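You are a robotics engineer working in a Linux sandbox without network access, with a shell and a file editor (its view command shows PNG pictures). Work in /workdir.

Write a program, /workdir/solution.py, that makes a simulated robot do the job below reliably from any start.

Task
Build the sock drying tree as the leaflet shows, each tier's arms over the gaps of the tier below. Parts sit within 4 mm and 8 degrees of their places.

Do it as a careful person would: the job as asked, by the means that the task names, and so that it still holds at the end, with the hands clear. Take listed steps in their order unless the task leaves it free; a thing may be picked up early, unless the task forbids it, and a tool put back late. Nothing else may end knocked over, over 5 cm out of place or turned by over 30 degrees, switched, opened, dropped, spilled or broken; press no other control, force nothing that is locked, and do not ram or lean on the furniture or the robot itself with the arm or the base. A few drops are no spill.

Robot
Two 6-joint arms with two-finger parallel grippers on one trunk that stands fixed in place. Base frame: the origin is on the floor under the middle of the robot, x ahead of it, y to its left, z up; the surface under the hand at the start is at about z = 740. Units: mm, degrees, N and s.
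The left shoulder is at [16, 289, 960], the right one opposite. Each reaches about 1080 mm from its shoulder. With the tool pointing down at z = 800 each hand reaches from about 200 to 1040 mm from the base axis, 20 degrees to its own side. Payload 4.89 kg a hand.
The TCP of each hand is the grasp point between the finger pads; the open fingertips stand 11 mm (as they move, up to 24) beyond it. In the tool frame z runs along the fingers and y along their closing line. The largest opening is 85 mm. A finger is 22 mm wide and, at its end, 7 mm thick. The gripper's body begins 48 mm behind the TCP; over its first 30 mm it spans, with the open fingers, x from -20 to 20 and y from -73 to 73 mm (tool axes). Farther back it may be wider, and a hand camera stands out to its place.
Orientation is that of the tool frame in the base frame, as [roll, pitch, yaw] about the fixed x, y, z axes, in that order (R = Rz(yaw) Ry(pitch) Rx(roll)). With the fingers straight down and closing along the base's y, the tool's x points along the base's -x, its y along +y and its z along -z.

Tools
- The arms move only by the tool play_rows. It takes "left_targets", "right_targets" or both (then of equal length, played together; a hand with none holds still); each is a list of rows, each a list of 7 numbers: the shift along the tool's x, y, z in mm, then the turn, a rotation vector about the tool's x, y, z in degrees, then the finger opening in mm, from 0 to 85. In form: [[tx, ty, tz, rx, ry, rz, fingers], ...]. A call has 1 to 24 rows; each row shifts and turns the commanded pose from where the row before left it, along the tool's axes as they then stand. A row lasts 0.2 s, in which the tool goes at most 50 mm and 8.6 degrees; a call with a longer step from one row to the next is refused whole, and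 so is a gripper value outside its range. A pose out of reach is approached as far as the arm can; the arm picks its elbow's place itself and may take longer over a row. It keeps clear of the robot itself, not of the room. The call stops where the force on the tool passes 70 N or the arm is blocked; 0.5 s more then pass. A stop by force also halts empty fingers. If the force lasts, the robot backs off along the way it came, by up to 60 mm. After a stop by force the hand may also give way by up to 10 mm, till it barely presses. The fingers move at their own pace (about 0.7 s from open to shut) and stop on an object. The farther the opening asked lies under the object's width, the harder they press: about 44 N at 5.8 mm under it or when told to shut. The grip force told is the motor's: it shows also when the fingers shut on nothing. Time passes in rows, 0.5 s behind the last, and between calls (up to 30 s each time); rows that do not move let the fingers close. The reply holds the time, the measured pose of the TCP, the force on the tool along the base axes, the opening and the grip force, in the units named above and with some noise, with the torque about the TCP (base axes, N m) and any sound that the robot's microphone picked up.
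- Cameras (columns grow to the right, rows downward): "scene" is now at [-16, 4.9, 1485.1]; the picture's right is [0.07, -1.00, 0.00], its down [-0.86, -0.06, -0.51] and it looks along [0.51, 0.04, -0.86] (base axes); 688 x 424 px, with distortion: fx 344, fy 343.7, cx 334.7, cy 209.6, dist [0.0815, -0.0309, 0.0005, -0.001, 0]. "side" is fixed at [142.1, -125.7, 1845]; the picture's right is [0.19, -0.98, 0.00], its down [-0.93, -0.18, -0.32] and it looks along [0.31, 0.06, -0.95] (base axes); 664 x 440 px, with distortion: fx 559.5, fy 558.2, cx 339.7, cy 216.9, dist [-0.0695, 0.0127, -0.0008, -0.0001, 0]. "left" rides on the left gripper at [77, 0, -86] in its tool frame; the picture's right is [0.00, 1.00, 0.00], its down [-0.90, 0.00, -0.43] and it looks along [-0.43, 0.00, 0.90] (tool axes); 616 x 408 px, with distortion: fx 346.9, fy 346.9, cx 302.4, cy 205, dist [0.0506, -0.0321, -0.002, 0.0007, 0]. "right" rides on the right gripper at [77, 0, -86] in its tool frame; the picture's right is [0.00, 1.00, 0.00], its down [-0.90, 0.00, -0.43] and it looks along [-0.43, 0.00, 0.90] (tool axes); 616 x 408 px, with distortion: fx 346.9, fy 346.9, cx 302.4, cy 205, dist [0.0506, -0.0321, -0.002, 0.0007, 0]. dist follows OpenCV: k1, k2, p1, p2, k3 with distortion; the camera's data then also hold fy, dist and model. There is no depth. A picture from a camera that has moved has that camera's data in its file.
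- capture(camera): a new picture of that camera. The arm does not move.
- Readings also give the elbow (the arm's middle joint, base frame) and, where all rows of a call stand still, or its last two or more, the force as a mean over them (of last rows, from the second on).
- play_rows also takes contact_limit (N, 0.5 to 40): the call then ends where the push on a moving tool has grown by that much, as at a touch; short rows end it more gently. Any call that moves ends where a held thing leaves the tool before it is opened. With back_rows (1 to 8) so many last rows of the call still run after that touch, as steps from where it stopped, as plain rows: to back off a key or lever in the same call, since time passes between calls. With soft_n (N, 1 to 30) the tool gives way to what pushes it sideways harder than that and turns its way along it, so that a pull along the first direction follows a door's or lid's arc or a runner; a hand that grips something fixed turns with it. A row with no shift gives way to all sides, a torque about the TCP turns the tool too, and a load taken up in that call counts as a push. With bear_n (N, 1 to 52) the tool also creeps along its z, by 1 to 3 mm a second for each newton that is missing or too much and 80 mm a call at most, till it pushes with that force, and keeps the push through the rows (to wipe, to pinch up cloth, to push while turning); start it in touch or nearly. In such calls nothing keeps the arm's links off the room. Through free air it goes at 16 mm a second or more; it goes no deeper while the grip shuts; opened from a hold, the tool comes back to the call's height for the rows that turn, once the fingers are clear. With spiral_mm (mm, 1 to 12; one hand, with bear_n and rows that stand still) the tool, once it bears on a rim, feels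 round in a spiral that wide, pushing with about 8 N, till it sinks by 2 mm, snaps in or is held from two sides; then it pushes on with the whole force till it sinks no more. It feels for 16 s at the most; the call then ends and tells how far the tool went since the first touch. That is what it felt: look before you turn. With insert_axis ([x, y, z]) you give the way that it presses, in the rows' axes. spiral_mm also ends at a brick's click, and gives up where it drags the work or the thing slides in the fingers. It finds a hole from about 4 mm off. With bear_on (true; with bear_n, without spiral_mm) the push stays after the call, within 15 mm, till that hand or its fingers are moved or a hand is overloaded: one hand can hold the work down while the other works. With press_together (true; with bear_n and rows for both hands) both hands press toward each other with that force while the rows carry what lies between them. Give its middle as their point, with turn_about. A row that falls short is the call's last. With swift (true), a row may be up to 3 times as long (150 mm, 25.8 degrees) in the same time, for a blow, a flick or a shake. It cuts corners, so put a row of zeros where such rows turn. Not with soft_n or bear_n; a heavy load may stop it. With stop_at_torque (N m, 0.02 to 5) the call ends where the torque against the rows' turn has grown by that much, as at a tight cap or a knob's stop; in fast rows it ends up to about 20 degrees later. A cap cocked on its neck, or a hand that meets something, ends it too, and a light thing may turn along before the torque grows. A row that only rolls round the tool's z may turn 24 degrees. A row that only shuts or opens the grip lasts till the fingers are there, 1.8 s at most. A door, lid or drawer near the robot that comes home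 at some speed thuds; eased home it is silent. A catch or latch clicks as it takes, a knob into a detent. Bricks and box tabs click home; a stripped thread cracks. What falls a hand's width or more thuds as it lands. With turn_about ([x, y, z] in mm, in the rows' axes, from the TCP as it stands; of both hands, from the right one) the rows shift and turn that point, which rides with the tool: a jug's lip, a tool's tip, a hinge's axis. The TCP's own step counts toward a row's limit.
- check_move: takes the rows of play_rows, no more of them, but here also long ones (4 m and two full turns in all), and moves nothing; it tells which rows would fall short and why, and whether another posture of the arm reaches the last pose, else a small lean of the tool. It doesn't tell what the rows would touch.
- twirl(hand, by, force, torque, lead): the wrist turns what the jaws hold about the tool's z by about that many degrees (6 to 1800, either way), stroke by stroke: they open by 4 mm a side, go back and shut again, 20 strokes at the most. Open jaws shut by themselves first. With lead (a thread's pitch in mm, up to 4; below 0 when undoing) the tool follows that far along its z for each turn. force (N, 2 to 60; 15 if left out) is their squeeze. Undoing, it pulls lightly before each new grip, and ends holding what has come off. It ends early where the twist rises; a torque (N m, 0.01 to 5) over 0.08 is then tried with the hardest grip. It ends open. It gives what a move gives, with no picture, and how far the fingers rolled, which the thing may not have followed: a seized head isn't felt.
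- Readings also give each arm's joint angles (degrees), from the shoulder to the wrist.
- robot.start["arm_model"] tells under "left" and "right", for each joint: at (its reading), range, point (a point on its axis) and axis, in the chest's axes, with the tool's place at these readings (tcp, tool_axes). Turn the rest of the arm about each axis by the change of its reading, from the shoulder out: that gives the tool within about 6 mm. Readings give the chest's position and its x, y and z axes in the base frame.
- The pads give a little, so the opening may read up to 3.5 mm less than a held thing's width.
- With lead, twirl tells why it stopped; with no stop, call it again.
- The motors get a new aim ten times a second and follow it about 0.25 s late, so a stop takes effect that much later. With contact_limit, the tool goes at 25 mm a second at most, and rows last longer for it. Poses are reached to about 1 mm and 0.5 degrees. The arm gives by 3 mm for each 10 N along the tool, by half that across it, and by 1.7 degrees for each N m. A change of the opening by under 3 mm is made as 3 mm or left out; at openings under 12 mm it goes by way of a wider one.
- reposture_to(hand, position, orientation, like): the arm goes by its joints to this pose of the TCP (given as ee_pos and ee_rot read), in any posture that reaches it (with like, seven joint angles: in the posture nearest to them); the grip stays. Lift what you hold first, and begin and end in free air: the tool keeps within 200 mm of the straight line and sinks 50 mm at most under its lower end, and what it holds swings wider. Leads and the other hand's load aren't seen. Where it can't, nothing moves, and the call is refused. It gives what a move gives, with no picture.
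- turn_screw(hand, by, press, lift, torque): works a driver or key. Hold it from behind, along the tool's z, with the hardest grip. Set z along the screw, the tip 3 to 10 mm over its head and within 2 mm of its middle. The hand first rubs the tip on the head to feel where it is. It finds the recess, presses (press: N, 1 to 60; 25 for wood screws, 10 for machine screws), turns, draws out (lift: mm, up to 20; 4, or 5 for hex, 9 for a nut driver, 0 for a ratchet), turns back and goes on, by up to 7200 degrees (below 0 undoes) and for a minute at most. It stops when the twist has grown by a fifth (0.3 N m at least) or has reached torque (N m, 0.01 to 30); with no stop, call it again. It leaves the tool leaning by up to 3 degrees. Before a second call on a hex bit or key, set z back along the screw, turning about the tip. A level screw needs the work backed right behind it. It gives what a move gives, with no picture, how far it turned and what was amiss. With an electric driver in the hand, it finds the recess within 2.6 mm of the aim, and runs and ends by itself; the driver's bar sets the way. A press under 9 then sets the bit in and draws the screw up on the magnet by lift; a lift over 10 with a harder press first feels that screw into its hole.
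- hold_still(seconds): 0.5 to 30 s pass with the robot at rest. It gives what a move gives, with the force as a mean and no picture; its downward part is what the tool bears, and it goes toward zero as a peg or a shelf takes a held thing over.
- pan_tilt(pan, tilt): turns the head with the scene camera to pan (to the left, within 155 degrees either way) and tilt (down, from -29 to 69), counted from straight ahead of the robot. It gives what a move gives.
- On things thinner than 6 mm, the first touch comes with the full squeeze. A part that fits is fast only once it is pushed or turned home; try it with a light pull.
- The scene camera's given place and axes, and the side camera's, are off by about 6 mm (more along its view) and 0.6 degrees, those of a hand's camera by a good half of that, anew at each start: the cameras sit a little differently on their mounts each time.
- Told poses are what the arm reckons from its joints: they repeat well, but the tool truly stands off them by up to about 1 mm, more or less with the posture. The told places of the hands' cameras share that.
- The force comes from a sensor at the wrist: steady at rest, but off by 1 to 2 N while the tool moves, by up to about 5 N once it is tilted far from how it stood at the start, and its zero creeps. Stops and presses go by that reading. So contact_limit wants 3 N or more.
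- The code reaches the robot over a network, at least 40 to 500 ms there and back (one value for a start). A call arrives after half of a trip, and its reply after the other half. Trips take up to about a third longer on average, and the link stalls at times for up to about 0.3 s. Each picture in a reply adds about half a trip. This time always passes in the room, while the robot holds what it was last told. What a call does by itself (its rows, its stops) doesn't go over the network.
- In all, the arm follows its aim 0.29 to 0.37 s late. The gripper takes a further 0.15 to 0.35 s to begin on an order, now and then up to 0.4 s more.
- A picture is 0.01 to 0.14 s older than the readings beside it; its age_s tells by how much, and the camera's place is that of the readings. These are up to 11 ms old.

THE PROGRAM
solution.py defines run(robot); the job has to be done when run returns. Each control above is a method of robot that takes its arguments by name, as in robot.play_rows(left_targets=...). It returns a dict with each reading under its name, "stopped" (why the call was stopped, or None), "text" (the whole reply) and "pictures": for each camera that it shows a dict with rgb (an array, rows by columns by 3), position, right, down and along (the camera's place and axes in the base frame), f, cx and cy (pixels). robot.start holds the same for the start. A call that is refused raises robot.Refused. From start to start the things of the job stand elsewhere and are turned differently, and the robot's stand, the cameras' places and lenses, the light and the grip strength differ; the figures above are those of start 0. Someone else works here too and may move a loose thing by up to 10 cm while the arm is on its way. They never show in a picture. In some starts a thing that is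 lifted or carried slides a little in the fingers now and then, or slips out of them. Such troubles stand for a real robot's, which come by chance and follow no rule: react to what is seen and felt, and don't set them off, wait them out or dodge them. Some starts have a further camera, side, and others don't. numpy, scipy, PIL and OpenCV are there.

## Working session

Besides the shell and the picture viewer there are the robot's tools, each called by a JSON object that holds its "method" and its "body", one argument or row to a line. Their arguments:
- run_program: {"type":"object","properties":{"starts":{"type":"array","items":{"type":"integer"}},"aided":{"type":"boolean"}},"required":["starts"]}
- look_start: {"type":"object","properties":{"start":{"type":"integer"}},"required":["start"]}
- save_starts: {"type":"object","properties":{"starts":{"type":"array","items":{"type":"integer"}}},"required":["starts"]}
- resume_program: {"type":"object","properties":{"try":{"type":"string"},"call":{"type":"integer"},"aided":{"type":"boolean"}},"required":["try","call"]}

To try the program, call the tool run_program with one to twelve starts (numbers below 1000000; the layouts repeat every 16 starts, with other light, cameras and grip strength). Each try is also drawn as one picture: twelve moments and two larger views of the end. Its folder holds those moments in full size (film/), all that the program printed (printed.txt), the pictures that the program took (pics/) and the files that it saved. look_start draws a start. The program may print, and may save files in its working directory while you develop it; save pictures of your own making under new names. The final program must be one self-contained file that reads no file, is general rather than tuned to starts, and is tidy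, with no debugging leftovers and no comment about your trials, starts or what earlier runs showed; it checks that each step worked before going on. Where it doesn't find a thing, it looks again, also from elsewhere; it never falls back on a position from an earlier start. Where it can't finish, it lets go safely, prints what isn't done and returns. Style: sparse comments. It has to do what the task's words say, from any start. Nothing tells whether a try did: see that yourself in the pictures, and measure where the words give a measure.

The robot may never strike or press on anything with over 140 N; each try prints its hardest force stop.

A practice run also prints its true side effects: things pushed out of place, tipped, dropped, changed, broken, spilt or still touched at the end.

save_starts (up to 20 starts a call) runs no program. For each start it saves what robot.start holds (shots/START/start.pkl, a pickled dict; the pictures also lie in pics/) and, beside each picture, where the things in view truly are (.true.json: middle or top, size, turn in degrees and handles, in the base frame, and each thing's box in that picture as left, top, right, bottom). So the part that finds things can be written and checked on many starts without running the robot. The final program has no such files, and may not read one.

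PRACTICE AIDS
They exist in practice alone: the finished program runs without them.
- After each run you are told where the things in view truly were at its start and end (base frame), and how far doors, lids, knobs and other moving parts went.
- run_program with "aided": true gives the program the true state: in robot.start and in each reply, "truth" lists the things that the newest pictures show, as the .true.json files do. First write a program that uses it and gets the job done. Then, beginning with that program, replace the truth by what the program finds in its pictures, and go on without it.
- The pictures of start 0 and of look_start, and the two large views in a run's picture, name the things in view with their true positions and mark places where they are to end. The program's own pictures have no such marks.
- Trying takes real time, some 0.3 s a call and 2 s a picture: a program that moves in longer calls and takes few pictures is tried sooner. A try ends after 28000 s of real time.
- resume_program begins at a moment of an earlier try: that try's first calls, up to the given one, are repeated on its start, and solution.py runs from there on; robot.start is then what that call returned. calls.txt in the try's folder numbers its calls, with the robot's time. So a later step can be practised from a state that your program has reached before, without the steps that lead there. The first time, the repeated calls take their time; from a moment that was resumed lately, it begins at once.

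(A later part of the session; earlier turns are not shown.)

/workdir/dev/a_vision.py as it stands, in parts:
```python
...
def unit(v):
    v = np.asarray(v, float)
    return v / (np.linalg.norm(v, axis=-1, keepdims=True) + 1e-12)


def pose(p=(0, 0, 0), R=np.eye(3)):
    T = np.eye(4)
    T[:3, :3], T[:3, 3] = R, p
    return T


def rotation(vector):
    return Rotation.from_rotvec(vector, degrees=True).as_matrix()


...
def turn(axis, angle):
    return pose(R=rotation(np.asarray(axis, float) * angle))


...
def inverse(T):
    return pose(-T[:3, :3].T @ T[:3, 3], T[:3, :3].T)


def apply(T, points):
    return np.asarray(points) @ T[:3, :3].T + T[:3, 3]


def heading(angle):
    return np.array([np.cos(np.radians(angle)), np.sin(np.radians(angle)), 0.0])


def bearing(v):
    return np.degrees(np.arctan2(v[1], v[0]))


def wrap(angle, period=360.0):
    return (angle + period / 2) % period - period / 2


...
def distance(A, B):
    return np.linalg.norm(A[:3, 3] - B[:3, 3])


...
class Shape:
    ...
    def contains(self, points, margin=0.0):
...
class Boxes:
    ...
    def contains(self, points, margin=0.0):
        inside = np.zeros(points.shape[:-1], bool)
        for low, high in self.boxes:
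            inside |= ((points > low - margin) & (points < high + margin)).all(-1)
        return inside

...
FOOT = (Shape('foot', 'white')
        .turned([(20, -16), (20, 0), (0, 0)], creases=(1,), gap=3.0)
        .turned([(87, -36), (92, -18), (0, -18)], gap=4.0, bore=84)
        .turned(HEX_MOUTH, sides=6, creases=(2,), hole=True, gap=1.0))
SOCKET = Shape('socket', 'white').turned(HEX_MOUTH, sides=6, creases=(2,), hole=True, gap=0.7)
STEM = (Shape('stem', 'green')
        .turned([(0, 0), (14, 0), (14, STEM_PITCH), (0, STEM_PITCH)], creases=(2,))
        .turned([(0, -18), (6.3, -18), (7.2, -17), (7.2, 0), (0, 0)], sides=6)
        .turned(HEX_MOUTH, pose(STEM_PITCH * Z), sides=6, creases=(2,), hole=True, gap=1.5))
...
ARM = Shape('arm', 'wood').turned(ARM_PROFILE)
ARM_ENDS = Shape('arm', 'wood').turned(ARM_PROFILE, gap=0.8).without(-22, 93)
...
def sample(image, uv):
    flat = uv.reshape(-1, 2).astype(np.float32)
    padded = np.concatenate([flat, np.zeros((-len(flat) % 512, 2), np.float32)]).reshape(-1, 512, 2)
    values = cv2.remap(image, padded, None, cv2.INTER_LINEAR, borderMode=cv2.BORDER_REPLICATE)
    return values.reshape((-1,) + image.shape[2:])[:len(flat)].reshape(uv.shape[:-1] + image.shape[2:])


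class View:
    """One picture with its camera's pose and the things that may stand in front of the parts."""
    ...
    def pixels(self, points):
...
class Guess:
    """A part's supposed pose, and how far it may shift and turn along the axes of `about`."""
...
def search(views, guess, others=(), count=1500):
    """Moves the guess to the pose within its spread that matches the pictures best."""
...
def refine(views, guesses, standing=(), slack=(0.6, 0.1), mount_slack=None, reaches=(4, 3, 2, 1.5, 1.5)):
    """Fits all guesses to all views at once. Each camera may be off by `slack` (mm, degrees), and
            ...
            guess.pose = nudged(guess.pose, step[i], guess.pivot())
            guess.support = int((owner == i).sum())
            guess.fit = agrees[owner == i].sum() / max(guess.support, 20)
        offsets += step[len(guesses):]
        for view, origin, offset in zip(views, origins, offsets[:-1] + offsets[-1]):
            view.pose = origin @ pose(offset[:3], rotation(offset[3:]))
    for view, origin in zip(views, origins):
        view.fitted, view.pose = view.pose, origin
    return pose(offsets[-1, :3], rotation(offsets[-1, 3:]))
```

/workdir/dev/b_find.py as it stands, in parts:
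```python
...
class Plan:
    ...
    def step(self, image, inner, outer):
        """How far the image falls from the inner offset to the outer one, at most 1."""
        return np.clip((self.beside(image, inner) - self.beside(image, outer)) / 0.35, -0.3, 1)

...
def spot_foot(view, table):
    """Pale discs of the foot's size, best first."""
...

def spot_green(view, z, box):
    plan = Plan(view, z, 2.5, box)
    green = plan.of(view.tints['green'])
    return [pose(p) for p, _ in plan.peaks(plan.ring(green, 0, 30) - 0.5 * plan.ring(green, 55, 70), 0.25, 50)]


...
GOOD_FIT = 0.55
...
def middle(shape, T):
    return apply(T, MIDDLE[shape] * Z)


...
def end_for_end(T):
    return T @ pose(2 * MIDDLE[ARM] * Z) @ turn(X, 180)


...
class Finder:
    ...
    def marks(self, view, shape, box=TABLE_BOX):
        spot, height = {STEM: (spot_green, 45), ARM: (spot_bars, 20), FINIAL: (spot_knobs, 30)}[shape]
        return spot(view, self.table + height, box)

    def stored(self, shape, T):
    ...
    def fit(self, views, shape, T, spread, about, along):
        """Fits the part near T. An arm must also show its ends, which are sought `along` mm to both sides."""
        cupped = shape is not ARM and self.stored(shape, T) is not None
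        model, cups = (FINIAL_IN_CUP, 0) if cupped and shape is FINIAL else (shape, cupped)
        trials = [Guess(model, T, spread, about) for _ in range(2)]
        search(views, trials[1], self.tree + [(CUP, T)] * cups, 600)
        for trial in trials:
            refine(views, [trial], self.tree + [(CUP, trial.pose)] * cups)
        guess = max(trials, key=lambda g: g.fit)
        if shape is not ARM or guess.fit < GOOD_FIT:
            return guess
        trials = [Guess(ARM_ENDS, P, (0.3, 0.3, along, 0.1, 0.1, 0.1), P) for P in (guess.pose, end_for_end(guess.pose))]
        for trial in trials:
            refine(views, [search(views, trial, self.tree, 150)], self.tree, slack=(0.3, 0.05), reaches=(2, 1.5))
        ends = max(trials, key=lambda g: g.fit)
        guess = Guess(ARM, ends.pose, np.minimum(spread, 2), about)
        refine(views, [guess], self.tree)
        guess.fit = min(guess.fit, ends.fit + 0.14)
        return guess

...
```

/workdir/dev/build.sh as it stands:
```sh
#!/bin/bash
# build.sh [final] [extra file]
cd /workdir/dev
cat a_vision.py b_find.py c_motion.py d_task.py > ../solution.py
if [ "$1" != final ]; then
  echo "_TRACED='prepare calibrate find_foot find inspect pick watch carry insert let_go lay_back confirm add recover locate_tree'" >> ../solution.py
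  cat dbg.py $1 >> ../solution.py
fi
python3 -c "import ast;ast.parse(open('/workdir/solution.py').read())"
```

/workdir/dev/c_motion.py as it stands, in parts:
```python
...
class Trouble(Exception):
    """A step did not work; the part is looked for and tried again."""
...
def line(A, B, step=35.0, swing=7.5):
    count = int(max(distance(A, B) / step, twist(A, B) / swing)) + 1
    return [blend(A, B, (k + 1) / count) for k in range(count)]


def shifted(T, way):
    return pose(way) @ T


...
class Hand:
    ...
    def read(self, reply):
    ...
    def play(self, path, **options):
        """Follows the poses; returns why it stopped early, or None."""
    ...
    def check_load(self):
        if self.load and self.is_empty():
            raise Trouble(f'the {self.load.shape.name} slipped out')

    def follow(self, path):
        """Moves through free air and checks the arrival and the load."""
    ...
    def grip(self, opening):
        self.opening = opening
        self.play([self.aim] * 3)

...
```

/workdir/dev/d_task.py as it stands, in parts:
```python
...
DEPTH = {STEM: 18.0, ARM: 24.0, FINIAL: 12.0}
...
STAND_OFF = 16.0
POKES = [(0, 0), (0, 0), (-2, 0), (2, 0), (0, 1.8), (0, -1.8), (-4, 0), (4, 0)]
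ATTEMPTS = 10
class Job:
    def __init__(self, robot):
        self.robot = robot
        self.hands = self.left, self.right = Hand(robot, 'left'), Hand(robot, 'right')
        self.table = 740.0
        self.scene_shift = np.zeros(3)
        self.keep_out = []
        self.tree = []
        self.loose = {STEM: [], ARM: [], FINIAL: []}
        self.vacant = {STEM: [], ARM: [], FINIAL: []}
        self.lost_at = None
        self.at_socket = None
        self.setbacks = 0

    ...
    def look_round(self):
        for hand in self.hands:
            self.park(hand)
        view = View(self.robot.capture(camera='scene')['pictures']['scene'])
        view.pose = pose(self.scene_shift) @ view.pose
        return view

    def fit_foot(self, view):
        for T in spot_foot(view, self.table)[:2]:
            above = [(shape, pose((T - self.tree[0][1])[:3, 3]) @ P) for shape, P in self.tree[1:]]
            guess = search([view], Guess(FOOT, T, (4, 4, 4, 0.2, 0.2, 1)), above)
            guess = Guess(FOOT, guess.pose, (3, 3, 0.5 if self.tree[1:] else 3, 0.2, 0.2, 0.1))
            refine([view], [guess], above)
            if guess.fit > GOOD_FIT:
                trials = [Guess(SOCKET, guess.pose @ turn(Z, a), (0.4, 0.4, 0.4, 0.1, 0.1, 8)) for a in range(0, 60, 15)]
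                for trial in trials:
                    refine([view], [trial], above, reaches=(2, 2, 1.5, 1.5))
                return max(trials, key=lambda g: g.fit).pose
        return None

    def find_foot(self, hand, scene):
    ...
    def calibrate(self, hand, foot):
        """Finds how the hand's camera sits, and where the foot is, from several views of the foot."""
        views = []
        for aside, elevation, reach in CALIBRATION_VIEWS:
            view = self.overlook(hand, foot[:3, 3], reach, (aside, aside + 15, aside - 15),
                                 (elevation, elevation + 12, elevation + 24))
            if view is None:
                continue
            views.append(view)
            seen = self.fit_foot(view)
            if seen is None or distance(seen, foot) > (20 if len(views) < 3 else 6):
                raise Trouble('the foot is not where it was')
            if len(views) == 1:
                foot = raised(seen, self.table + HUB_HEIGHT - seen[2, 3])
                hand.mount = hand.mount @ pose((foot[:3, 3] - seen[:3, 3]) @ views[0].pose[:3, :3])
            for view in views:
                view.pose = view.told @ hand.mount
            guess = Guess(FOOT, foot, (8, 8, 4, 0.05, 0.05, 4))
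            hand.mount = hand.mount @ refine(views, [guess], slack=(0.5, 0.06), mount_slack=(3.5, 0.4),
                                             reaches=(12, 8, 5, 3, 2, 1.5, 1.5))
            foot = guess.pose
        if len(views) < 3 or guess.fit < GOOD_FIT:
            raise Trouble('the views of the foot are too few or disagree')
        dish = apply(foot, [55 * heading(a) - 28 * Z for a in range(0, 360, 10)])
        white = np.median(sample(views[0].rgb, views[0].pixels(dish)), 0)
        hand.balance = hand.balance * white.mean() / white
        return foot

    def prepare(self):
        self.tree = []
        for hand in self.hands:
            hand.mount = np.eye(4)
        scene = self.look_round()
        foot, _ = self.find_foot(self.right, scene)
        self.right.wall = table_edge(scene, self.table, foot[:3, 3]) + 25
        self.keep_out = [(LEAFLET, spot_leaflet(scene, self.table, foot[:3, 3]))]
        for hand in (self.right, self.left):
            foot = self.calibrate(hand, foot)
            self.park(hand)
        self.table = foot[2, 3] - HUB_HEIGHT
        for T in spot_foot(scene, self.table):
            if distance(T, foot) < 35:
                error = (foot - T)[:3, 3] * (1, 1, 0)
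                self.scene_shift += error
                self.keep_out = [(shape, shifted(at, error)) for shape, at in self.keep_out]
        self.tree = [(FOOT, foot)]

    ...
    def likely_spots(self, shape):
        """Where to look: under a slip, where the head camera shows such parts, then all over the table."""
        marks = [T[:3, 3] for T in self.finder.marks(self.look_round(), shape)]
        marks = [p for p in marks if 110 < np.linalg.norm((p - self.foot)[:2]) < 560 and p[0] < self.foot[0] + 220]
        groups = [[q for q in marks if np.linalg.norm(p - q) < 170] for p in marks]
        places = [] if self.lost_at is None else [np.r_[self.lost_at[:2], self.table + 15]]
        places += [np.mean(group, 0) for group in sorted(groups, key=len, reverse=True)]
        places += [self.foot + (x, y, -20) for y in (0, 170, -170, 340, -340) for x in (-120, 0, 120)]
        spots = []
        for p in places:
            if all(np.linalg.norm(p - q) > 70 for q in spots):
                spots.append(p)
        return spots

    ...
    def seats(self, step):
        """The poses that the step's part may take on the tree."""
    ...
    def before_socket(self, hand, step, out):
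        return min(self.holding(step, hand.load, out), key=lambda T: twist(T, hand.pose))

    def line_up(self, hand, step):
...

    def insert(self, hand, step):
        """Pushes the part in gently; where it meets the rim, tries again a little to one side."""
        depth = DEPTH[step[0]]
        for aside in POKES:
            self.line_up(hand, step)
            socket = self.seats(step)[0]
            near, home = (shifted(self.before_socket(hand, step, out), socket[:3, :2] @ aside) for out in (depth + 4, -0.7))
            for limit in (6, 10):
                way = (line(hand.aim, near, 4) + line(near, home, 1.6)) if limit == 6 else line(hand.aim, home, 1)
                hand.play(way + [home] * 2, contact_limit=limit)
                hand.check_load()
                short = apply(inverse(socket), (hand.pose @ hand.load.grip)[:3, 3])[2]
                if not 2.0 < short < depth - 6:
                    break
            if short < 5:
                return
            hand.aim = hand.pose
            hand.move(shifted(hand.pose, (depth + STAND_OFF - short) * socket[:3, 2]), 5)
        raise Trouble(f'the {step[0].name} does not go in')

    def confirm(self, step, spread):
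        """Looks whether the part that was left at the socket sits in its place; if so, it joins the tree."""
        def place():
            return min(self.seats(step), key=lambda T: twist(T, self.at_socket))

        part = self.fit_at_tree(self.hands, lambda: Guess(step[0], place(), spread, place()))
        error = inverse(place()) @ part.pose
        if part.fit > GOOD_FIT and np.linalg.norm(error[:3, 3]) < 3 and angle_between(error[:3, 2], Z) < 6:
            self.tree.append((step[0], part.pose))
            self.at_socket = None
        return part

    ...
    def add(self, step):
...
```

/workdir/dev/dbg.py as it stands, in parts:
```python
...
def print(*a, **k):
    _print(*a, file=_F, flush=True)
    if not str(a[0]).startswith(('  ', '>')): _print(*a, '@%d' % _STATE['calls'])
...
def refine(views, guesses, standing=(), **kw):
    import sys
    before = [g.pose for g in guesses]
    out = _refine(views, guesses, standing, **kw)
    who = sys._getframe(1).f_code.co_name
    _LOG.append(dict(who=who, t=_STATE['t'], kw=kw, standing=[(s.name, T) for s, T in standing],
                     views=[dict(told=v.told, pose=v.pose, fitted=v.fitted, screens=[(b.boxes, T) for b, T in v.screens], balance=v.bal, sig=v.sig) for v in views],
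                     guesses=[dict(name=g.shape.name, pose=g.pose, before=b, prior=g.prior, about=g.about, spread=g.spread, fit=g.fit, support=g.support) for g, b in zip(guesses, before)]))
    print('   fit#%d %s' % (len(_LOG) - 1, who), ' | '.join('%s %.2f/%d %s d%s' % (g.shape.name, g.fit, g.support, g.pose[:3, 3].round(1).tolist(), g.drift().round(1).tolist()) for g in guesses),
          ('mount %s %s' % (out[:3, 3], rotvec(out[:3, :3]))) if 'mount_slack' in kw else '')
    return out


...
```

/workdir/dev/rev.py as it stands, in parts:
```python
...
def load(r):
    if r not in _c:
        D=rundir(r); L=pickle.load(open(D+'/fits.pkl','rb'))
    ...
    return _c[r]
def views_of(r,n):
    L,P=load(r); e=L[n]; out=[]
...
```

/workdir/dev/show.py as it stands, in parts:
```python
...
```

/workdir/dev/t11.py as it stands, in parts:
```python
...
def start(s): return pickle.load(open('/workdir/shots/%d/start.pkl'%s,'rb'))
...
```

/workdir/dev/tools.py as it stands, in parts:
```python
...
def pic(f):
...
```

```bash
cd /workdir/dev; cat > ed.py <<'E'
def sub(f,a,b):
    s=open(f).read(); assert s.count(a)==1,(f,a,s.count(a)); open(f,'w').write(s.replace(a,b))
E
python3 - <<'E'
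from ed import sub
sub('b_find.py','''def spot_green(view, z, box):''','''def white_balance(view, foot):
    """Channel gains that make the foot's dish white."""
    dish = apply(foot, [55 * heading(a) - 28 * Z for a in range(0, 360, 10)])
    white = np.median(sample(view.rgb, view.pixels(dish)), 0)
    return white.mean() / white


def spot_green(view, z, box):''')
sub('b_find.py','''        return spot(view, self.table + height, box)
''','''        return [T for T in spot(view, self.table + height, box) if not self.is_tree(view, T[:3, 3])]

    def is_tree(self, view, point):
        """Whether it is the tree that shows at the point's place in the picture."""
        ray = point + np.outer(np.arange(15, 330, 4), unit(view.eye - point))
        return any(shape.contains(apply(inverse(T), ray), 2).any() for shape, T in self.tree[1:])
''')
sub('d_task.py','''        self.scene_shift = np.zeros(3)
''','''        self.scene_shift, self.scene_balance = np.zeros(3), np.ones(3)
''')
sub('d_task.py','''View(self.robot.capture(camera='scene')['pictures']['scene'])''','''View(self.robot.capture(camera='scene')['pictures']['scene'], balance=self.scene_balance)''')
sub('d_task.py','''    def fit_foot(self, view):
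        for T in spot_foot(view, self.table)[:2]:
            above = [(shape, pose((T - self.tree[0][1])[:3, 3]) @ P) for shape, P in self.tree[1:]]
            guess = search([view], Guess(FOOT, T, (4, 4, 4, 0.2, 0.2, 1)), above)
            guess = Guess(FOOT, guess.pose, (3, 3, 0.5 if self.tree[1:] else 3, 0.2, 0.2, 0.1))
            refine([view], [guess], above)
            if guess.fit > GOOD_FIT:
                trials = [Guess(SOCKET, guess.pose @ turn(Z, a), (0.4, 0.4, 0.4, 0.1, 0.1, 8)) for a in range(0, 60, 15)]
                for trial in trials:
                    refine([view], [trial], above, reaches=(2, 2, 1.5, 1.5))
                return max(trials, key=lambda g: g.fit).pose
        return None
''','''    def fit_foot(self, view, expected=()):
        for T in [*expected, *spot_foot(view, self.table)]:
            above = [(shape, pose((T - self.tree[0][1])[:3, 3]) @ P) for shape, P in self.tree[1:]]
            starts = T, search([view], Guess(FOOT, T, (4, 4, 4, 0.2, 0.2, 1)), above).pose
            foot = best_fit([view], [Guess(FOOT, P, (3, 3, 0.5 if above else 3, 0.2, 0.2, 0.1)) for P in starts], above)
            if foot.fit > GOOD_FIT + 0.05:
                trials = [Guess(SOCKET, foot.pose @ turn(Z, a), (0.4, 0.4, 0.4, 0.1, 0.1, 8)) for a in (0, 15, 30, 45)]
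                return best_fit([view], trials, above, reaches=(2, 2, 1.5, 1.5)).pose
        return None
''')
sub('a_vision.py','''    return pose(offsets[-1, :3], rotation(offsets[-1, 3:]))
''','''    return pose(offsets[-1, :3], rotation(offsets[-1, 3:]))


def best_fit(views, rivals, standing=(), **options):
    for guess in rivals:
        refine(views, [guess], standing, **options)
    return max(rivals, key=lambda guess: guess.fit)
''')
sub('b_find.py','''        trials = [Guess(ARM_ENDS, P, (0.3, 0.3, along, 0.1, 0.1, 0.1), P) for P in (guess.pose, end_for_end(guess.pose))]
        for trial in trials:
            refine(views, [search(views, trial, self.tree, 150)], self.tree, slack=(0.3, 0.05), reaches=(2, 1.5))
        ends = max(trials, key=lambda g: g.fit)
''','''        trials = [search(views, Guess(ARM_ENDS, P, (0.3, 0.3, along, 0.1, 0.1, 0.1), P), self.tree, 150)
                  for P in (guess.pose, end_for_end(guess.pose))]
        ends = best_fit(views, trials, self.tree, slack=(0.3, 0.05), reaches=(2, 1.5))
''')
sub('d_task.py','''            for trial in trials:
                refine([view], [trial])
            seen = max(trials, key=lambda g: g.fit).pose
''','''            seen = best_fit([view], trials).pose
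''')
sub('d_task.py','''            seen = self.fit_foot(view)
''','''            seen = self.fit_foot(view, [foot])
''')
sub('d_task.py','''        dish = apply(foot, [55 * heading(a) - 28 * Z for a in range(0, 360, 10)])
        white = np.median(sample(views[0].rgb, views[0].pixels(dish)), 0)
        hand.balance = hand.balance * white.mean() / white
''','''        hand.balance = hand.balance * white_balance(views[0], foot)
''')
sub('d_task.py','''        for T in spot_foot(scene, self.table):
            if distance(T, foot) < 35:
                error = (foot - T)[:3, 3] * (1, 1, 0)
                self.scene_shift += error
''','''        scene = self.look_round()
        for T in spot_foot(scene, self.table):
            if distance(T, foot) < 35:
                error = (foot - T)[:3, 3] * (1, 1, 0)
                self.scene_shift += error
                self.scene_balance *= white_balance(scene, T)
''')
sub('d_task.py','''        """Where to look: under a slip, where the head camera shows such parts, then all over the table."""''',
'''        """Where to look: under a slip, where the head camera shows such parts, where the last one was
        taken, then all over the table."""''')
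sub('d_task.py','''        places += [self.foot + (x, y, -20)''','''        places += [middle(shape, T) for T in self.vacant[shape][-1:]]
        places += [self.foot + (x, y, -20)''')
sub('d_task.py','''POKES = [(0, 0), (0, 0), (-2, 0), (2, 0), (0, 1.8), (0, -1.8), (-4, 0), (4, 0)]''','''POKES = [(0, 0), (-0.8, 0), (-2, 0), (2, 0), (0, 1.8), (0, -1.8), (-4, 0), (4, 0)]''')
s=open('d_task.py').read()
a=s.index('    def insert(self'); b=s.index('    def confirm(')
s=s[:a]+'''    def insert(self, hand, step):
        """Pushes the part in gently; where it meets the rim, tries again a little to one side.

        The upper tiers have play: they yield to an arm that enters high but wedge one that enters low.
        An arm is drawn back flatter than its tube, so that it cannot lift the stem out."""
        shape, depth = step[0], DEPTH[step[0]]
        high = 1.6 * (sum(part is STEM for part, _ in self.tree) - 1) if shape is ARM else 0.0
        for x, y in POKES:
            self.line_up(hand, step)
            ready, socket = hand.aim, self.seats(step)[0]
            near, inside, home = (shifted(self.before_socket(hand, step, out), socket[:3, :2] @ (x - rise, y))
                                  for out, rise in ((depth + 4, high), (depth - 8, high), (-0.7, 0.2 * high)))
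            way = line(ready, near, 4) + line(near, inside, 1.8) + line(inside, home, 1.8)
            for limit in (6, 10):
                hand.play(way + [home] * 2, contact_limit=limit)
                hand.check_load()
                short = apply(inverse(socket), (hand.pose @ hand.load.grip)[:3, 3])[2]
                if not 2.0 < short < depth - 6:
                    break
                way = line(hand.aim, home, 1)
            if short < 5:
                return
            hand.aim = hand.pose
            clear = shifted(hand.pose, (depth + 8 - short) * (socket[:3, 2] + 0.45 * (shape is ARM) * socket[:3, 0]))
            hand.follow(line(hand.aim, clear, 5) + line(clear, ready, 5))
        raise Trouble(f'the {shape.name} does not go in')

'''+s[b:]
open('d_task.py','w').write(s)
sub('dbg.py',"who = sys._getframe(1).f_code.co_name","who = sys._getframe(1).f_code.co_name\n    if who == 'best_fit': who = sys._getframe(2).f_code.co_name")
E
cat > t14.py <<'E'
from t11 import *
import rev
exec(open('c_motion.py').read()); exec(open('d_task.py').read())
def cast(p,g):
    p=dict(p); p['rgb']=np.uint8(np.clip(p['rgb']*np.float32(g),0,255)); return p
D=[]
for s in range(32,44):
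    L,P=rev.load('17/%d'%s); c=[e for e in L if e['who']=='calibrate'][4]['guesses'][0]['pose']
    for f,d in [x for x in P if 'scene' not in x[0] and 'side' not in x[0] and '/000' not in x[0]][:8 if s==35 else 11][s%2::2]+([P_ for P_ in P if '040_left' in P_[0]] if s==35 else []): D.append((f[18:],pic(f),c))
J=Job.__new__(Job); J.table=740; J.tree=[]
for g in ((1,1,1),(.55,.6,.68)):
    E=[]
    for n,p,c in D:
        T=J.fit_foot(View(cast(p,g)))
        if T is None: print('none',n); continue
        E.append((np.linalg.norm((T-c)[:3,3]),abs(wrap(bearing(T[:3,0])-bearing(c[:3,0]),60))))
    print(g,np.percentile(E,[50,95,100],axis=0).T)
E
time python3 t14.py
```

```text
none start41/pics/037_left.png
none start41/pics/045_left.png
(1, 1, 1) [[3.55 6.16 6.57]
 [0.74 4.03 5.12]]
none start41/pics/037_left.png
none start41/pics/045_left.png
(0.55, 0.6, 0.68) [[3.51 6.14 6.48]
 [0.85 2.93 5.05]]
real	1m24.314s
user	1m20.548s
sys	0m6.446s
```

```bash
cd /workdir/dev; grep -v socket ../runs/017_start41/log.txt | sed -n 1,48p | grep -vE '^   play' | cut -c1-150; python3 show.py 2 0.8 ../runs/017_start41/pics/037_left.png ../runs/017_start41/pics/045_left.png
```

```text
> prepare t=0 call=0 cpu=1
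> find_foot right . t=5 call=5 cpu=1
   fit#0 fit_foot foot 0.90/242 [506.4, 50.2, 777.6] d[-0.1, -0.0, -0.5, 0.0, -0.3, 0.0] 
> calibrate right . t=9 call=8 cpu=2
   fit#5 fit_foot foot 0.87/232 [506.5, 49.9, 777.2] d[0.0, -0.1, -0.8, 0.0, -0.2, 0.0] 
   fit#10 calibrate foot 0.91/232 [505.9, 50.2, 775.7] d[-0.6, 0.2, -0.3, -0.0, -0.0, -0.3] mount [-0.05  0.17 -0.19] [0.19 0.05 0.01]
   fit#11 fit_foot foot 0.86/236 [504.8, 50.3, 775.9] d[0.2, 0.0, -0.3, -0.2, -0.1, 0.0] 
   fit#16 calibrate foot 0.92/469 [505.2, 50.9, 775.7] d[-0.6, 0.8, -0.0, -0.0, 0.0, -1.1] mount [ 0.6  -0.13  0.07] [0.11 0.03 0.08]
   fit#17 fit_foot foot 0.82/229 [505.4, 51.8, 775.3] d[0.1, -0.1, -0.2, -0.0, -0.1, 0.0] 
   fit#22 calibrate foot 0.92/698 [505.0, 51.4, 776.1] d[-0.3, 0.4, 0.4, 0.0, 0.0, -0.0] mount [ 0.24 -0.09 -0.68] [ 0.04 -0.03 -0.08]
   fit#23 fit_foot foot 0.86/242 [504.6, 51.4, 776.1] d[0.3, -0.2, -0.3, 0.1, 0.0, 0.0] 
   fit#28 calibrate foot 0.91/938 [504.8, 51.3, 776.5] d[-0.1, -0.0, 0.5, 0.0, 0.1, -0.4] mount [-0.15  0.42 -0.45] [ 0.1   0.02 -0.1 ]
   fit#29 fit_foot foot 0.80/216 [505.0, 51.5, 776.6] d[0.2, -0.1, -0.3, 0.0, 0.0, 0.0] 
   fit#34 calibrate foot 0.89/1152 [504.8, 51.3, 776.9] d[0.0, 0.0, 0.4, 0.0, 0.0, -0.2] mount [-0.26  0.23 -0.29] [ 0.02  0.08 -0.14]
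> calibrate left . t=35 call=25 cpu=8
   fit#35 fit_foot foot 0.92/232 [499.2, 48.7, 785.9] d[0.4, 0.2, -0.9, -0.2, 0.0, 0.0] 
   fit#40 calibrate foot 0.94/232 [499.1, 49.0, 775.9] d[-0.0, 0.3, -0.1, -0.0, -0.0, -0.5] mount [-0.06  0.02 -0.08] [0.01 0.1  0.02]
   fit#41 fit_foot foot 0.83/230 [502.6, 46.4, 774.6] d[0.0, 0.2, -0.4, -0.0, -0.2, 0.0] 
   fit#46 calibrate foot 0.92/462 [503.2, 51.0, 775.6] d[4.0, 2.0, -0.3, 0.0, 0.0, -0.4] mount [2.09 4.69 1.11] [ 0.21  0.01 -0.04]
   fit#47 fit_foot foot 0.81/220 [504.0, 52.1, 775.5] d[0.4, 0.2, -0.3, -0.2, 0.1, 0.0] 
   fit#52 calibrate foot 0.91/681 [504.2, 51.0, 776.4] d[1.1, 0.0, 0.9, 0.0, 0.0, 0.1] mount [-1.03  0.9  -0.5 ] [-0.05  0.14 -0.01]
   fit#53 fit_foot foot 0.78/224 [504.5, 51.1, 776.6] d[0.3, 0.1, -0.5, -0.1, 0.1, 0.0] 
   fit#58 calibrate foot 0.90/903 [504.3, 51.0, 777.1] d[0.1, -0.0, 0.7, 0.1, 0.1, 0.1] mount [-0.3   0.47 -0.51] [0.03 0.08 0.12]
   fit#59 fit_foot foot 0.83/218 [504.4, 51.1, 777.5] d[0.2, 0.4, -0.1, -0.1, 0.1, 0.0] 
   fit#64 calibrate foot 0.89/1121 [504.3, 51.0, 777.3] d[-0.0, 0.0, 0.2, 0.0, 0.0, -0.5] mount [ 0.18  0.12 -0.07] [ 0.03 -0.06  0.17]
> add stem/. t=62 call=42 cpu=13
> find stem t=62 call=42 cpu=13
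> inspect stem . t=62 call=43 cpu=14
   fit#65 fit stem 0.22/670 [531.9, 271.0, 764.9] d[0.2, 1.2, 0.8, 1.2, 1.4, -0.1] 
   fit#66 fit stem 0.38/655 [528.8, 263.8, 761.3] d[-5.4, 3.0, -1.1, 4.0, 0.0, 36.0] 
   fit#67 fit stem 0.28/686 [532.1, 271.5, 765.5] d[0.2, 1.4, 1.5, 1.1, 0.2, -0.9] 
```

View /tmp/v.png

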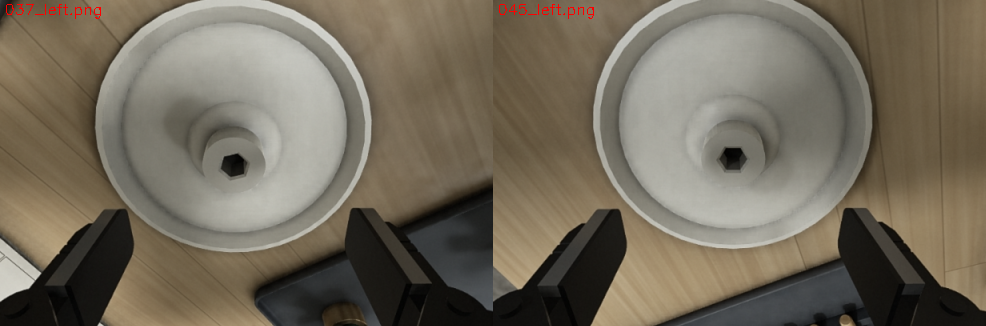

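```bash
cd /workdir/dev; cat > t15.py <<'E'
from t11 import *
import rev
exec(open('c_motion.py').read()); exec(open('d_task.py').read())
D=[]
for s in range(32,44):
    L,P=rev.load('17/%d'%s); C=[e for e in L if e['who']=='calibrate']
    for first,last in ((0,4),(5,9)):
        if s==35 and first: continue
        e,V=rev.views_of('17/%d'%s,[i for i,x in enumerate(L) if x is C[last]][0])
        m=inverse(V[0].told)@V[0].fitted; D.append((pic(V[0].file),m,C[last]['guesses'][0]['pose']))
M=np.array([d[1][:3,3] for d in D]); print('mount sd',M.std(0),'max',abs(M).max(0))
J=Job.__new__(Job); J.table=740; J.tree=[]
for dz in (-20,-14,14,20):
    ok=0
    for p,m,c in D:
        v=View(p,m@pose((3,3,dz))); T=J.fit_foot(v)
        ok+= T is not None and np.linalg.norm(T[:3,3]-apply(v.pose@inverse(v.told@m),c[:3,3]))<3
    print(dz,ok,len(D))
E
time python3 t15.py
```

```text
mount sd [1.89 1.92 3.38] max [4.35 3.79 9.59]
-20 16 23
-14 23 23
14 23 23
20 23 23
real	1m5.149s
user	1m6.152s
sys	0m1.128s
```

```bash
cd /workdir/dev; cat > x_fault.py <<'E'

# ---- fault injection: opens the fingers somewhere between the lift and the socket
_FA = {'plan': None, 'n': 0, 'armed': None, 'rng': None}
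_STEPS_HIT = None
def _truth_dump(robot, near):
    r = robot._r.capture(camera='scene')
    for t in r.get('truth', []):
        c = np.array(t['centre'])
        odd = (t['name'] == 'wooden arm' and not (abs(c[2] - 762) < 2 and t['tilt'] == 90) and not (c[2] > 830 and 44 < t['tilt'] < 51)) or (t['name'] in ('tree stem', 'wooden finial') and t['tilt'] > 5)
        if odd: print('  TRUE', t['name'], t['centre'], t['yaw'], t['tilt'])
_follow0, _add0, _carry0 = Hand.follow, Job.add, Job.carry
def _add1(self, step):
    if _FA['plan'] is None:
        rng = _FA['rng'] = np.random.default_rng(int(self.robot.start['pictures']['scene']['rgb'].sum()) + _SEED)
        _FA['plan'] = _PLAN(rng)
    k = len(self.tree) - 1
    _FA['armed'] = (_FA['rng'].uniform() if k in _FA['plan'] else None); _FA['k'] = k
    if k > max(_FA['plan'] | _FA.setdefault('done', set()) | {-1}) and _STOP_EARLY: raise SystemExit
    return _add0(self, step)
Job.add = _add1
def _follow1(self, path):
    import sys
    who = sys._getframe(1).f_code.co_name; u = _FA['armed']
    if u is not None and self.load and ((who == 'pick' and u < 0.3) or (who == 'carry' and u >= 0.3)):
        s = 0.5 + u / 0.6 if who == 'pick' else (u - 0.3) / 0.7
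        _FA['armed'] = None; _FA['plan'].discard(_FA['k']); _FA['done'].add(_FA['k'])
        self.play(path[:max(1, int(round(s * len(path))))] )
        self.grip(self.width + 22); self.grip(0.0)
        print('INJECTED drop of', self.load.shape.name, 'step', _FA['k'], 'at', self.pose[:3, 3].round(0))
        _truth_dump(self.robot, self.pose[:3, 3])
        self.check_load()
    return _follow0(self, path)
Hand.follow = _follow1
_run1 = run
def run(robot):
    try: _run1(robot)
    except SystemExit: print('INJECTION test done')
E
cat > x_f1.py <<'E'
_SEED=1; _STOP_EARLY=True
def _PLAN(rng): return {0, 1, 3, 4}
E
cat x_fault.py x_f1.py > /tmp/x.py; ./build.sh /tmp/x.py
```

```text
(no output)
```

{"method": "run_program", "body": {
  "starts": [35,37,1001,1002,1004,1006],
  "aided": true
}}

```text
start 35: the program ran to its end; ended at 1241 s after 506 calls; force stops 0; side effects: none; picture: runs/027_start35/film.png
truly, at the start (base frame, mm): drying tree foot middle [439.0, 4.0, 758.0], turned -13.0 degrees; tree stem middle [532.0, 284.0, 784.0], turned -80.0 degrees; wooden arm middle [334.0, -248.0, 762.0], turned -180.0 degrees; wooden arm middle [367.0, -248.0, 762.0], turned 0.0 degrees; wooden arm middle [399.0, -248.0, 762.0], turned 0.0 degrees; tree stem middle [447.0, 381.0, 784.0], turned -40.0 degrees; wooden arm middle [431.0, -248.0, 762.0], turned 0.0 degrees; wooden arm middle [463.0, -248.0, 762.0], turned 0.0 degrees; wooden arm middle [494.0, -248.0, 762.0], turned -180.0 degrees; tree stem middle [348.0, 284.0, 784.0], turned -110.0 degrees; wooden arm middle [527.0, -248.0, 762.0], turned 0.0 degrees; wooden arm middle [559.0, -248.0, 762.0], turned 0.0 degrees; wooden arm middle [590.0, -248.0, 762.0], turned -180.0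 degrees; wooden finial middle [335.0, 402.0, 767.0], turned -90.0 degrees; grey stem tray middle [440.0, 337.0, 751.0], turned -90.0 degrees; grey dowel tray middle [462.0, -250.0, 751.0], turned -90.0 degrees
truly, at the end (base frame, mm): drying tree foot middle [439.0, 4.0, 758.0], turned -13.0 degrees; tree stem middle [532.0, 284.0, 784.0], turned -80.0 degrees; wooden arm middle [336.0, -246.0, 762.0], turned -180.0 degrees; wooden arm middle [369.0, -246.0, 762.0], turned 0.0 degrees; wooden arm middle [401.0, -247.0, 762.0], turned 0.0 degrees; tree stem middle [445.0, 10.0, 857.0], turned 45.0 degrees; wooden arm middle [433.0, -247.0, 762.0], turned 0.0 degrees; wooden arm middle [465.0, -247.0, 762.0], turned 0.0 degrees; wooden arm middle [391.0, -43.0, 836.0], turned -44.0 degrees; tree stem middle [433.0, -1.0, 797.0], turned -135.0 degrees; wooden arm middle [422.0, 70.0, 835.0], turned -91.0 degrees; wooden arm middle [505.0, -13.0, 835.0], turned 149.0 degrees; wooden arm middle [487.0, -88.0, 753.0], turned -43.0 degrees; wooden finial middle [335.0, 402.0, 767.0], turned -90.0 degrees; grey dowel tray middle [464.0, -249.0, 751.0], turned -90.0 degrees; drying tree leaflet middle [826.0, -17.0, 873.0], turned -90.0 degrees
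Setback: the stem slipped out. @59
INJECTED drop of stem step 0 at [438.   4. 884.] @97
Setback: the stem slipped out. @97
INJECTED drop of arm step 1 at [ 565. -158.  915.] @162
Setback: the arm slipped out. @162
INJECTED drop of arm step 3 at [393. -94. 916.] @239
Setback: the arm slipped out. @239
Setback: the fingers met something beside the arm. @276
Setback: the fingers met something beside the arm. @303
Setback: the fingers met something beside the arm. @333
Setback: the fingers met something beside the arm. @363
Setback: the stem slipped out. @425
INJECTED drop of stem step 4 at [ 439.  324. 1004.] @460
Setback: the stem slipped out. @460
END t=1239 calls=502 cpu=257 @502
INJECTION test done @502

start 37: the program ran to its end; ended at 777 s after 381 calls; force stops 0; side effects: none; picture: runs/027_start37/film.png
truly, at the start (base frame, mm): drying tree foot middle [493.0, -57.0, 758.0], turned 75.0 degrees; tree stem middle [530.0, 209.0, 784.0], turned -76.0 degrees; wooden arm middle [331.0, -390.0, 762.0], turned -175.0 degrees; wooden arm middle [364.0, -387.0, 762.0], turned 5.0 degrees; wooden arm middle [395.0, -385.0, 762.0], turned 5.0 degrees; tree stem middle [438.0, 301.0, 784.0], turned -36.0 degrees; wooden arm middle [427.0, -382.0, 762.0], turned 5.0 degrees; wooden arm middle [459.0, -379.0, 762.0], turned 5.0 degrees; wooden arm middle [490.0, -376.0, 762.0], turned -175.0 degrees; tree stem middle [346.0, 198.0, 784.0], turned -106.0 degrees; wooden arm middle [523.0, -373.0, 762.0], turned 5.0 degrees; wooden arm middle [555.0, -370.0, 762.0], turned 5.0 degrees; wooden arm middle [586.0, -368.0, 762.0], turned -175.0 degrees; wooden finial middle [326.0, 314.0, 767.0], turned -86.0 degrees; drying tree leaflet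 middle [838.0, -14.0, 873.0], turned -108.0 degrees; grey dowel tray middle [459.0, -381.0, 751.0], turned -85.0 degrees
truly, at the end (base frame, mm): drying tree foot middle [553.0, -135.0, 758.0], turned 76.0 degrees; tree stem middle [551.0, -143.0, 857.0], turned -102.0 degrees; wooden arm middle [334.0, -390.0, 762.0], turned 5.0 degrees; wooden arm middle [366.0, -387.0, 762.0], turned 5.0 degrees; wooden arm middle [398.0, -384.0, 762.0], turned 5.0 degrees; tree stem middle [494.0, -14.0, 764.0], turned 32.0 degrees; wooden arm middle [429.0, -381.0, 762.0], turned 5.0 degrees; wooden arm middle [461.0, -379.0, 762.0], turned 5.0 degrees; wooden arm middle [492.0, -376.0, 762.0], turned -175.0 degrees; tree stem middle [545.0, -137.0, 797.0], turned -162.0 degrees; wooden arm middle [488.0, -155.0, 835.0], turned 1.0 degrees; wooden arm middle [567.0, -68.0, 835.0], turned -118.0 degrees; wooden arm middle [603.0, -181.0, 835.0], turned 23.0 degrees; wooden finial middle [326.0, 315.0, 767.0], turned -86.0 degrees; grey dowel tray middle [461.0, -381.0, 751.0], turned -85.0 degrees; drying tree leaflet middle [838.0, -14.0, 873.0], turned -108.0 degrees
INJECTED drop of stem step 0 at [457.   9. 895.] @65
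Setback: the stem slipped out. @65
Setback: the tree is not where it was. @109
INJECTED drop of arm step 1 at [ 607. -275.  917.] @159
Setback: the arm slipped out. @159
INJECTED drop of arm step 3 at [ 464. -160.  900.] @246
Setback: the arm slipped out. @246
INJECTED drop of stem step 4 at [493.  86. 968.] @324
Setback: the stem slipped out. @324
END t=776 calls=377 cpu=198 @377
INJECTION test done @377

start 1001: the program ran to its end; ended at 641 s after 318 calls; force stops 0; side effects: none; picture: runs/027_start1001/film.png
truly, at the start (base frame, mm): drying tree foot middle [505.0, 52.0, 758.0], turned 70.0 degrees; tree stem middle [528.0, 266.0, 784.0], turned -82.0 degrees; wooden arm middle [330.0, -251.0, 762.0], turned -172.0 degrees; wooden arm middle [363.0, -246.0, 762.0], turned 8.0 degrees; wooden arm middle [394.0, -242.0, 762.0], turned 8.0 degrees; tree stem middle [447.0, 367.0, 784.0], turned -42.0 degrees; wooden arm middle [426.0, -237.0, 762.0], turned 8.0 degrees; wooden arm middle [458.0, -233.0, 762.0], turned 8.0 degrees; wooden arm middle [488.0, -228.0, 762.0], turned -172.0 degrees; tree stem middle [344.0, 274.0, 784.0], turned -112.0 degrees; wooden arm middle [521.0, -224.0, 762.0], turned 8.0 degrees; wooden arm middle [553.0, -219.0, 762.0], turned 8.0 degrees; wooden arm middle [584.0, -215.0, 762.0], turned -172.0 degrees; wooden finial middle [337.0, 392.0, 767.0], turned -92.0 degrees; grey dowel tray middle [458.0, -235.0, 751.0], turned -82.0 degrees; grey stem tray middle [439.0, 323.0, 751.0], turned -92.0 degrees
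truly, at the end (base frame, mm): drying tree foot middle [505.0, 52.0, 758.0], turned 70.0 degrees; tree stem middle [528.0, 266.0, 784.0], turned -82.0 degrees; wooden arm middle [335.0, -250.0, 762.0], turned -172.0 degrees; wooden arm middle [367.0, -245.0, 762.0], turned 8.0 degrees; wooden arm middle [399.0, -241.0, 762.0], turned 8.0 degrees; tree stem middle [508.0, 60.0, 857.0], turned 69.0 degrees; wooden arm middle [431.0, -236.0, 762.0], turned 8.0 degrees; wooden arm middle [462.0, -232.0, 762.0], turned 8.0 degrees; wooden arm middle [481.0, -11.0, 835.0], turned 95.0 degrees; tree stem middle [502.0, 44.0, 797.0], turned -111.0 degrees; wooden arm middle [462.0, 104.0, 835.0], turned -67.0 degrees; wooden arm middle [572.0, 63.0, 835.0], turned 173.0 degrees; wooden arm middle [590.0, -11.0, 748.0], turned 119.0 degrees; wooden finial middle [337.0, 392.0, 767.0], turned -92.0 degrees; grey dowel tray middle [462.0, -234.0, 751.0], turned -82.0 degrees; drying tree leaflet middle [816.0, 4.0, 873.0], turned -99.0 degrees
INJECTED drop of stem step 0 at [387. 223. 896.] @64
Setback: the stem slipped out. @64
INJECTED drop of arm step 1 at [ 589. -153.  915.] @130
Setback: the arm slipped out. @130
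INJECTED drop of arm step 3 at [ 492. -238.  794.] @204
Setback: the arm slipped out. @204
INJECTED drop of stem step 4 at [441. 372. 920.] @273
Setback: the stem slipped out. @273
END t=640 calls=314 cpu=152 @314
INJECTION test done @314

start 1002: the program ran to its end; ended at 596 s after 298 calls; force stops 0; side effects: none; picture: runs/027_start1002/film.png
truly, at the start (base frame, mm): drying tree foot middle [485.0, 35.0, 758.0], turned 32.0 degrees; tree stem middle [541.0, 262.0, 784.0], turned -88.0 degrees; wooden arm middle [341.0, -279.0, 762.0], turned -175.0 degrees; wooden arm middle [374.0, -276.0, 762.0], turned 5.0 degrees; wooden arm middle [406.0, -273.0, 762.0], turned 5.0 degrees; tree stem middle [471.0, 371.0, 784.0], turned -48.0 degrees; wooden arm middle [437.0, -270.0, 762.0], turned 5.0 degrees; wooden arm middle [469.0, -267.0, 762.0], turned 5.0 degrees; wooden arm middle [500.0, -264.0, 762.0], turned -175.0 degrees; tree stem middle [359.0, 289.0, 784.0], turned -118.0 degrees; wooden arm middle [533.0, -261.0, 762.0], turned 5.0 degrees; wooden arm middle [565.0, -258.0, 762.0], turned 5.0 degrees; wooden arm middle [596.0, -255.0, 762.0], turned -175.0 degrees; wooden finial middle [363.0, 407.0, 767.0], turned -98.0 degrees; drying tree leaflet middle [838.0, 106.0, 873.0], turned -92.0 degrees; grey stem tray middle [458.0, 328.0, 751.0], turned -98.0 degrees
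truly, at the end (base frame, mm): drying tree foot middle [485.0, 35.0, 758.0], turned 32.0 degrees; tree stem middle [541.0, 262.0, 784.0], turned -88.0 degrees; wooden arm middle [344.0, -279.0, 762.0], turned 5.0 degrees; wooden arm middle [391.0, -267.0, 762.0], turned 6.0 degrees; wooden arm middle [484.0, 103.0, 835.0], turned -106.0 degrees; tree stem middle [492.0, 39.0, 857.0], turned 31.0 degrees; wooden arm middle [440.0, -270.0, 762.0], turned 5.0 degrees; wooden arm middle [544.0, 2.0, 835.0], turned 53.0 degrees; wooden arm middle [427.0, 0.0, 835.0], turned 22.0 degrees; tree stem middle [478.0, 31.0, 797.0], turned -149.0 degrees; wooden arm middle [535.0, -261.0, 762.0], turned 5.0 degrees; wooden arm middle [567.0, -258.0, 762.0], turned 5.0 degrees; wooden arm middle [599.0, -255.0, 762.0], turned 5.0 degrees; wooden finial middle [363.0, 407.0, 767.0], turned -98.0 degrees; grey dowel tray middle [471.0, -269.0, 751.0], turned -85.0 degrees; grey stem tray middle [458.0, 328.0, 751.0], turned -98.0 degrees
INJECTED drop of stem step 0 at [484.  36. 886.] @64
Setback: the stem slipped out. @64
INJECTED drop of arm step 1 at [ 470. -280.  902.] @110
Setback: the arm slipped out. @110
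INJECTED drop of arm step 3 at [ 377. -289.  818.] @186
Setback: the arm slipped out. @186
INJECTED drop of stem step 4 at [465. 378. 847.] @254
Setback: the stem slipped out. @254
END t=595 calls=294 cpu=140 @294
INJECTION test done @294

start 1004: the program ran to its end; ended at 757 s after 339 calls; force stops 0; side effects: none; picture: runs/027_start1004/film.png
truly, at the start (base frame, mm): drying tree foot middle [477.0, 45.0, 758.0], turned 111.0 degrees; tree stem middle [600.0, 273.0, 784.0], turned -87.0 degrees; wooden arm middle [384.0, -264.0, 762.0], turned -179.0 degrees; wooden arm middle [417.0, -264.0, 762.0], turned 1.0 degrees; wooden arm middle [449.0, -263.0, 762.0], turned 1.0 degrees; tree stem middle [528.0, 380.0, 784.0], turned -47.0 degrees; wooden arm middle [481.0, -263.0, 762.0], turned 1.0 degrees; wooden arm middle [513.0, -262.0, 762.0], turned 1.0 degrees; wooden arm middle [544.0, -262.0, 762.0], turned -179.0 degrees; tree stem middle [417.0, 296.0, 784.0], turned -117.0 degrees; wooden arm middle [577.0, -261.0, 762.0], turned 1.0 degrees; wooden arm middle [609.0, -261.0, 762.0], turned 1.0 degrees; wooden arm middle [640.0, -260.0, 762.0], turned -179.0 degrees; wooden finial middle [420.0, 414.0, 767.0], turned -97.0 degrees; grey stem tray middle [516.0, 337.0, 751.0], turned -97.0 degrees; drying tree leaflet middle [835.0, 80.0, 873.0], turned -82.0 degrees
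truly, at the end (base frame, mm): drying tree foot middle [477.0, 45.0, 758.0], turned 111.0 degrees; tree stem middle [600.0, 273.0, 784.0], turned -87.0 degrees; wooden arm middle [388.0, -264.0, 762.0], turned -179.0 degrees; wooden arm middle [519.0, 98.0, 835.0], turned 150.0 degrees; wooden arm middle [453.0, -263.0, 762.0], turned 1.0 degrees; tree stem middle [485.0, 44.0, 857.0], turned -8.0 degrees; wooden arm middle [485.0, -262.0, 762.0], turned 1.0 degrees; wooden arm middle [517.0, -262.0, 762.0], turned 1.0 degrees; wooden arm middle [549.0, -261.0, 762.0], turned 1.0 degrees; tree stem middle [480.0, 37.0, 797.0], turned -68.0 degrees; wooden arm middle [581.0, -261.0, 762.0], turned 1.0 degrees; wooden arm middle [503.0, -18.0, 835.0], turned 95.0 degrees; wooden arm middle [410.0, 54.0, 835.0], turned -12.0 degrees; wooden finial middle [420.0, 414.0, 767.0], turned -97.0 degrees; grey dowel tray middle [516.0, -264.0, 751.0], turned -89.0 degrees; drying tree leaflet middle [835.0, 80.0, 873.0], turned -82.0 degrees
INJECTED drop of stem step 0 at [448. 173. 897.] @66
Setback: the stem slipped out. @66
INJECTED drop of arm step 1 at [ 458. -137.  956.] @133
Setback: the arm slipped out. @133
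INJECTED drop of arm step 3 at [ 613. -272.  796.] @225
Setback: the arm slipped out. @225
INJECTED drop of stem step 4 at [514. 328. 968.] @294
Setback: the stem slipped out. @294
END t=756 calls=335 cpu=161 @335
INJECTION test done @335

start 1006: the program ran to its end; ended at 764 s after 294 calls; force stops 0; side effects: none; picture: runs/027_start1006/film.png
truly, at the start (base frame, mm): drying tree foot middle [486.0, 84.0, 758.0], turned 63.0 degrees; tree stem middle [540.0, 332.0, 784.0], turned -76.0 degrees; wooden arm middle [325.0, -217.0, 762.0], turned -179.0 degrees; wooden arm middle [358.0, -217.0, 762.0], turned 1.0 degrees; wooden arm middle [390.0, -216.0, 762.0], turned 1.0 degrees; tree stem middle [449.0, 424.0, 784.0], turned -36.0 degrees; wooden arm middle [422.0, -216.0, 762.0], turned 1.0 degrees; wooden arm middle [454.0, -215.0, 762.0], turned 1.0 degrees; wooden arm middle [485.0, -215.0, 762.0], turned -179.0 degrees; tree stem middle [357.0, 320.0, 784.0], turned -106.0 degrees; wooden arm middle [518.0, -214.0, 762.0], turned 1.0 degrees; wooden arm middle [550.0, -213.0, 762.0], turned 1.0 degrees; wooden arm middle [581.0, -213.0, 762.0], turned -179.0 degrees; wooden finial middle [336.0, 437.0, 767.0], turned -86.0 degrees; grey dowel tray middle [454.0, -217.0, 751.0], turned -89.0 degrees; drying tree leaflet middle [774.0, 4.0, 873.0], turned -93.0 degrees
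truly, at the end (base frame, mm): drying tree foot middle [486.0, 84.0, 758.0], turned 63.0 degrees; tree stem middle [540.0, 332.0, 784.0], turned -76.0 degrees; wooden arm middle [324.0, -217.0, 762.0], turned -179.0 degrees; wooden arm middle [356.0, -217.0, 762.0], turned -179.0 degrees; wooden arm middle [388.0, -216.0, 762.0], turned -179.0 degrees; tree stem middle [449.0, 424.0, 784.0], turned -36.0 degrees; wooden arm middle [420.0, -216.0, 762.0], turned -179.0 degrees; wooden arm middle [452.0, -215.0, 762.0], turned -179.0 degrees; wooden arm middle [484.0, -215.0, 762.0], turned -179.0 degrees; tree stem middle [490.0, 77.0, 797.0], turned -60.0 degrees; wooden arm middle [516.0, -214.0, 762.0], turned -179.0 degrees; wooden arm middle [549.0, -213.0, 762.0], turned 1.0 degrees; wooden arm middle [549.0, -71.0, 748.0], turned 81.0 degrees; wooden finial middle [336.0, 437.0, 767.0], turned -86.0 degrees; grey stem tray middle [446.0, 379.0, 751.0], turned -86.0 degrees; grey dowel tray middle [453.0, -217.0, 751.0], turned -89.0 degrees
INJECTED drop of stem step 0 at [358. 329. 896.] @61
Setback: the stem slipped out. @61
INJECTED drop of arm step 1 at [552.   3. 951.] @127
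Setback: the arm slipped out. @127
Setback: the arm is out of reach. @148
Setback: the arm is out of reach. @166
Setback: the arm is out of reach. @183
Setback: the arm is out of reach. @200
Setback: the arm is out of reach. @219
Setback: the arm is out of reach. @236
Setback: the arm is out of reach. @254
Setback: the arm is out of reach. @272
Setback: the arm is out of reach. @290
Stopped after too many setbacks. Not fitted: arm, arm, arm, stem, arm, arm, arm, stem, arm, arm, arm, finial. @290
END t=764 calls=292 cpu=259 @292
```

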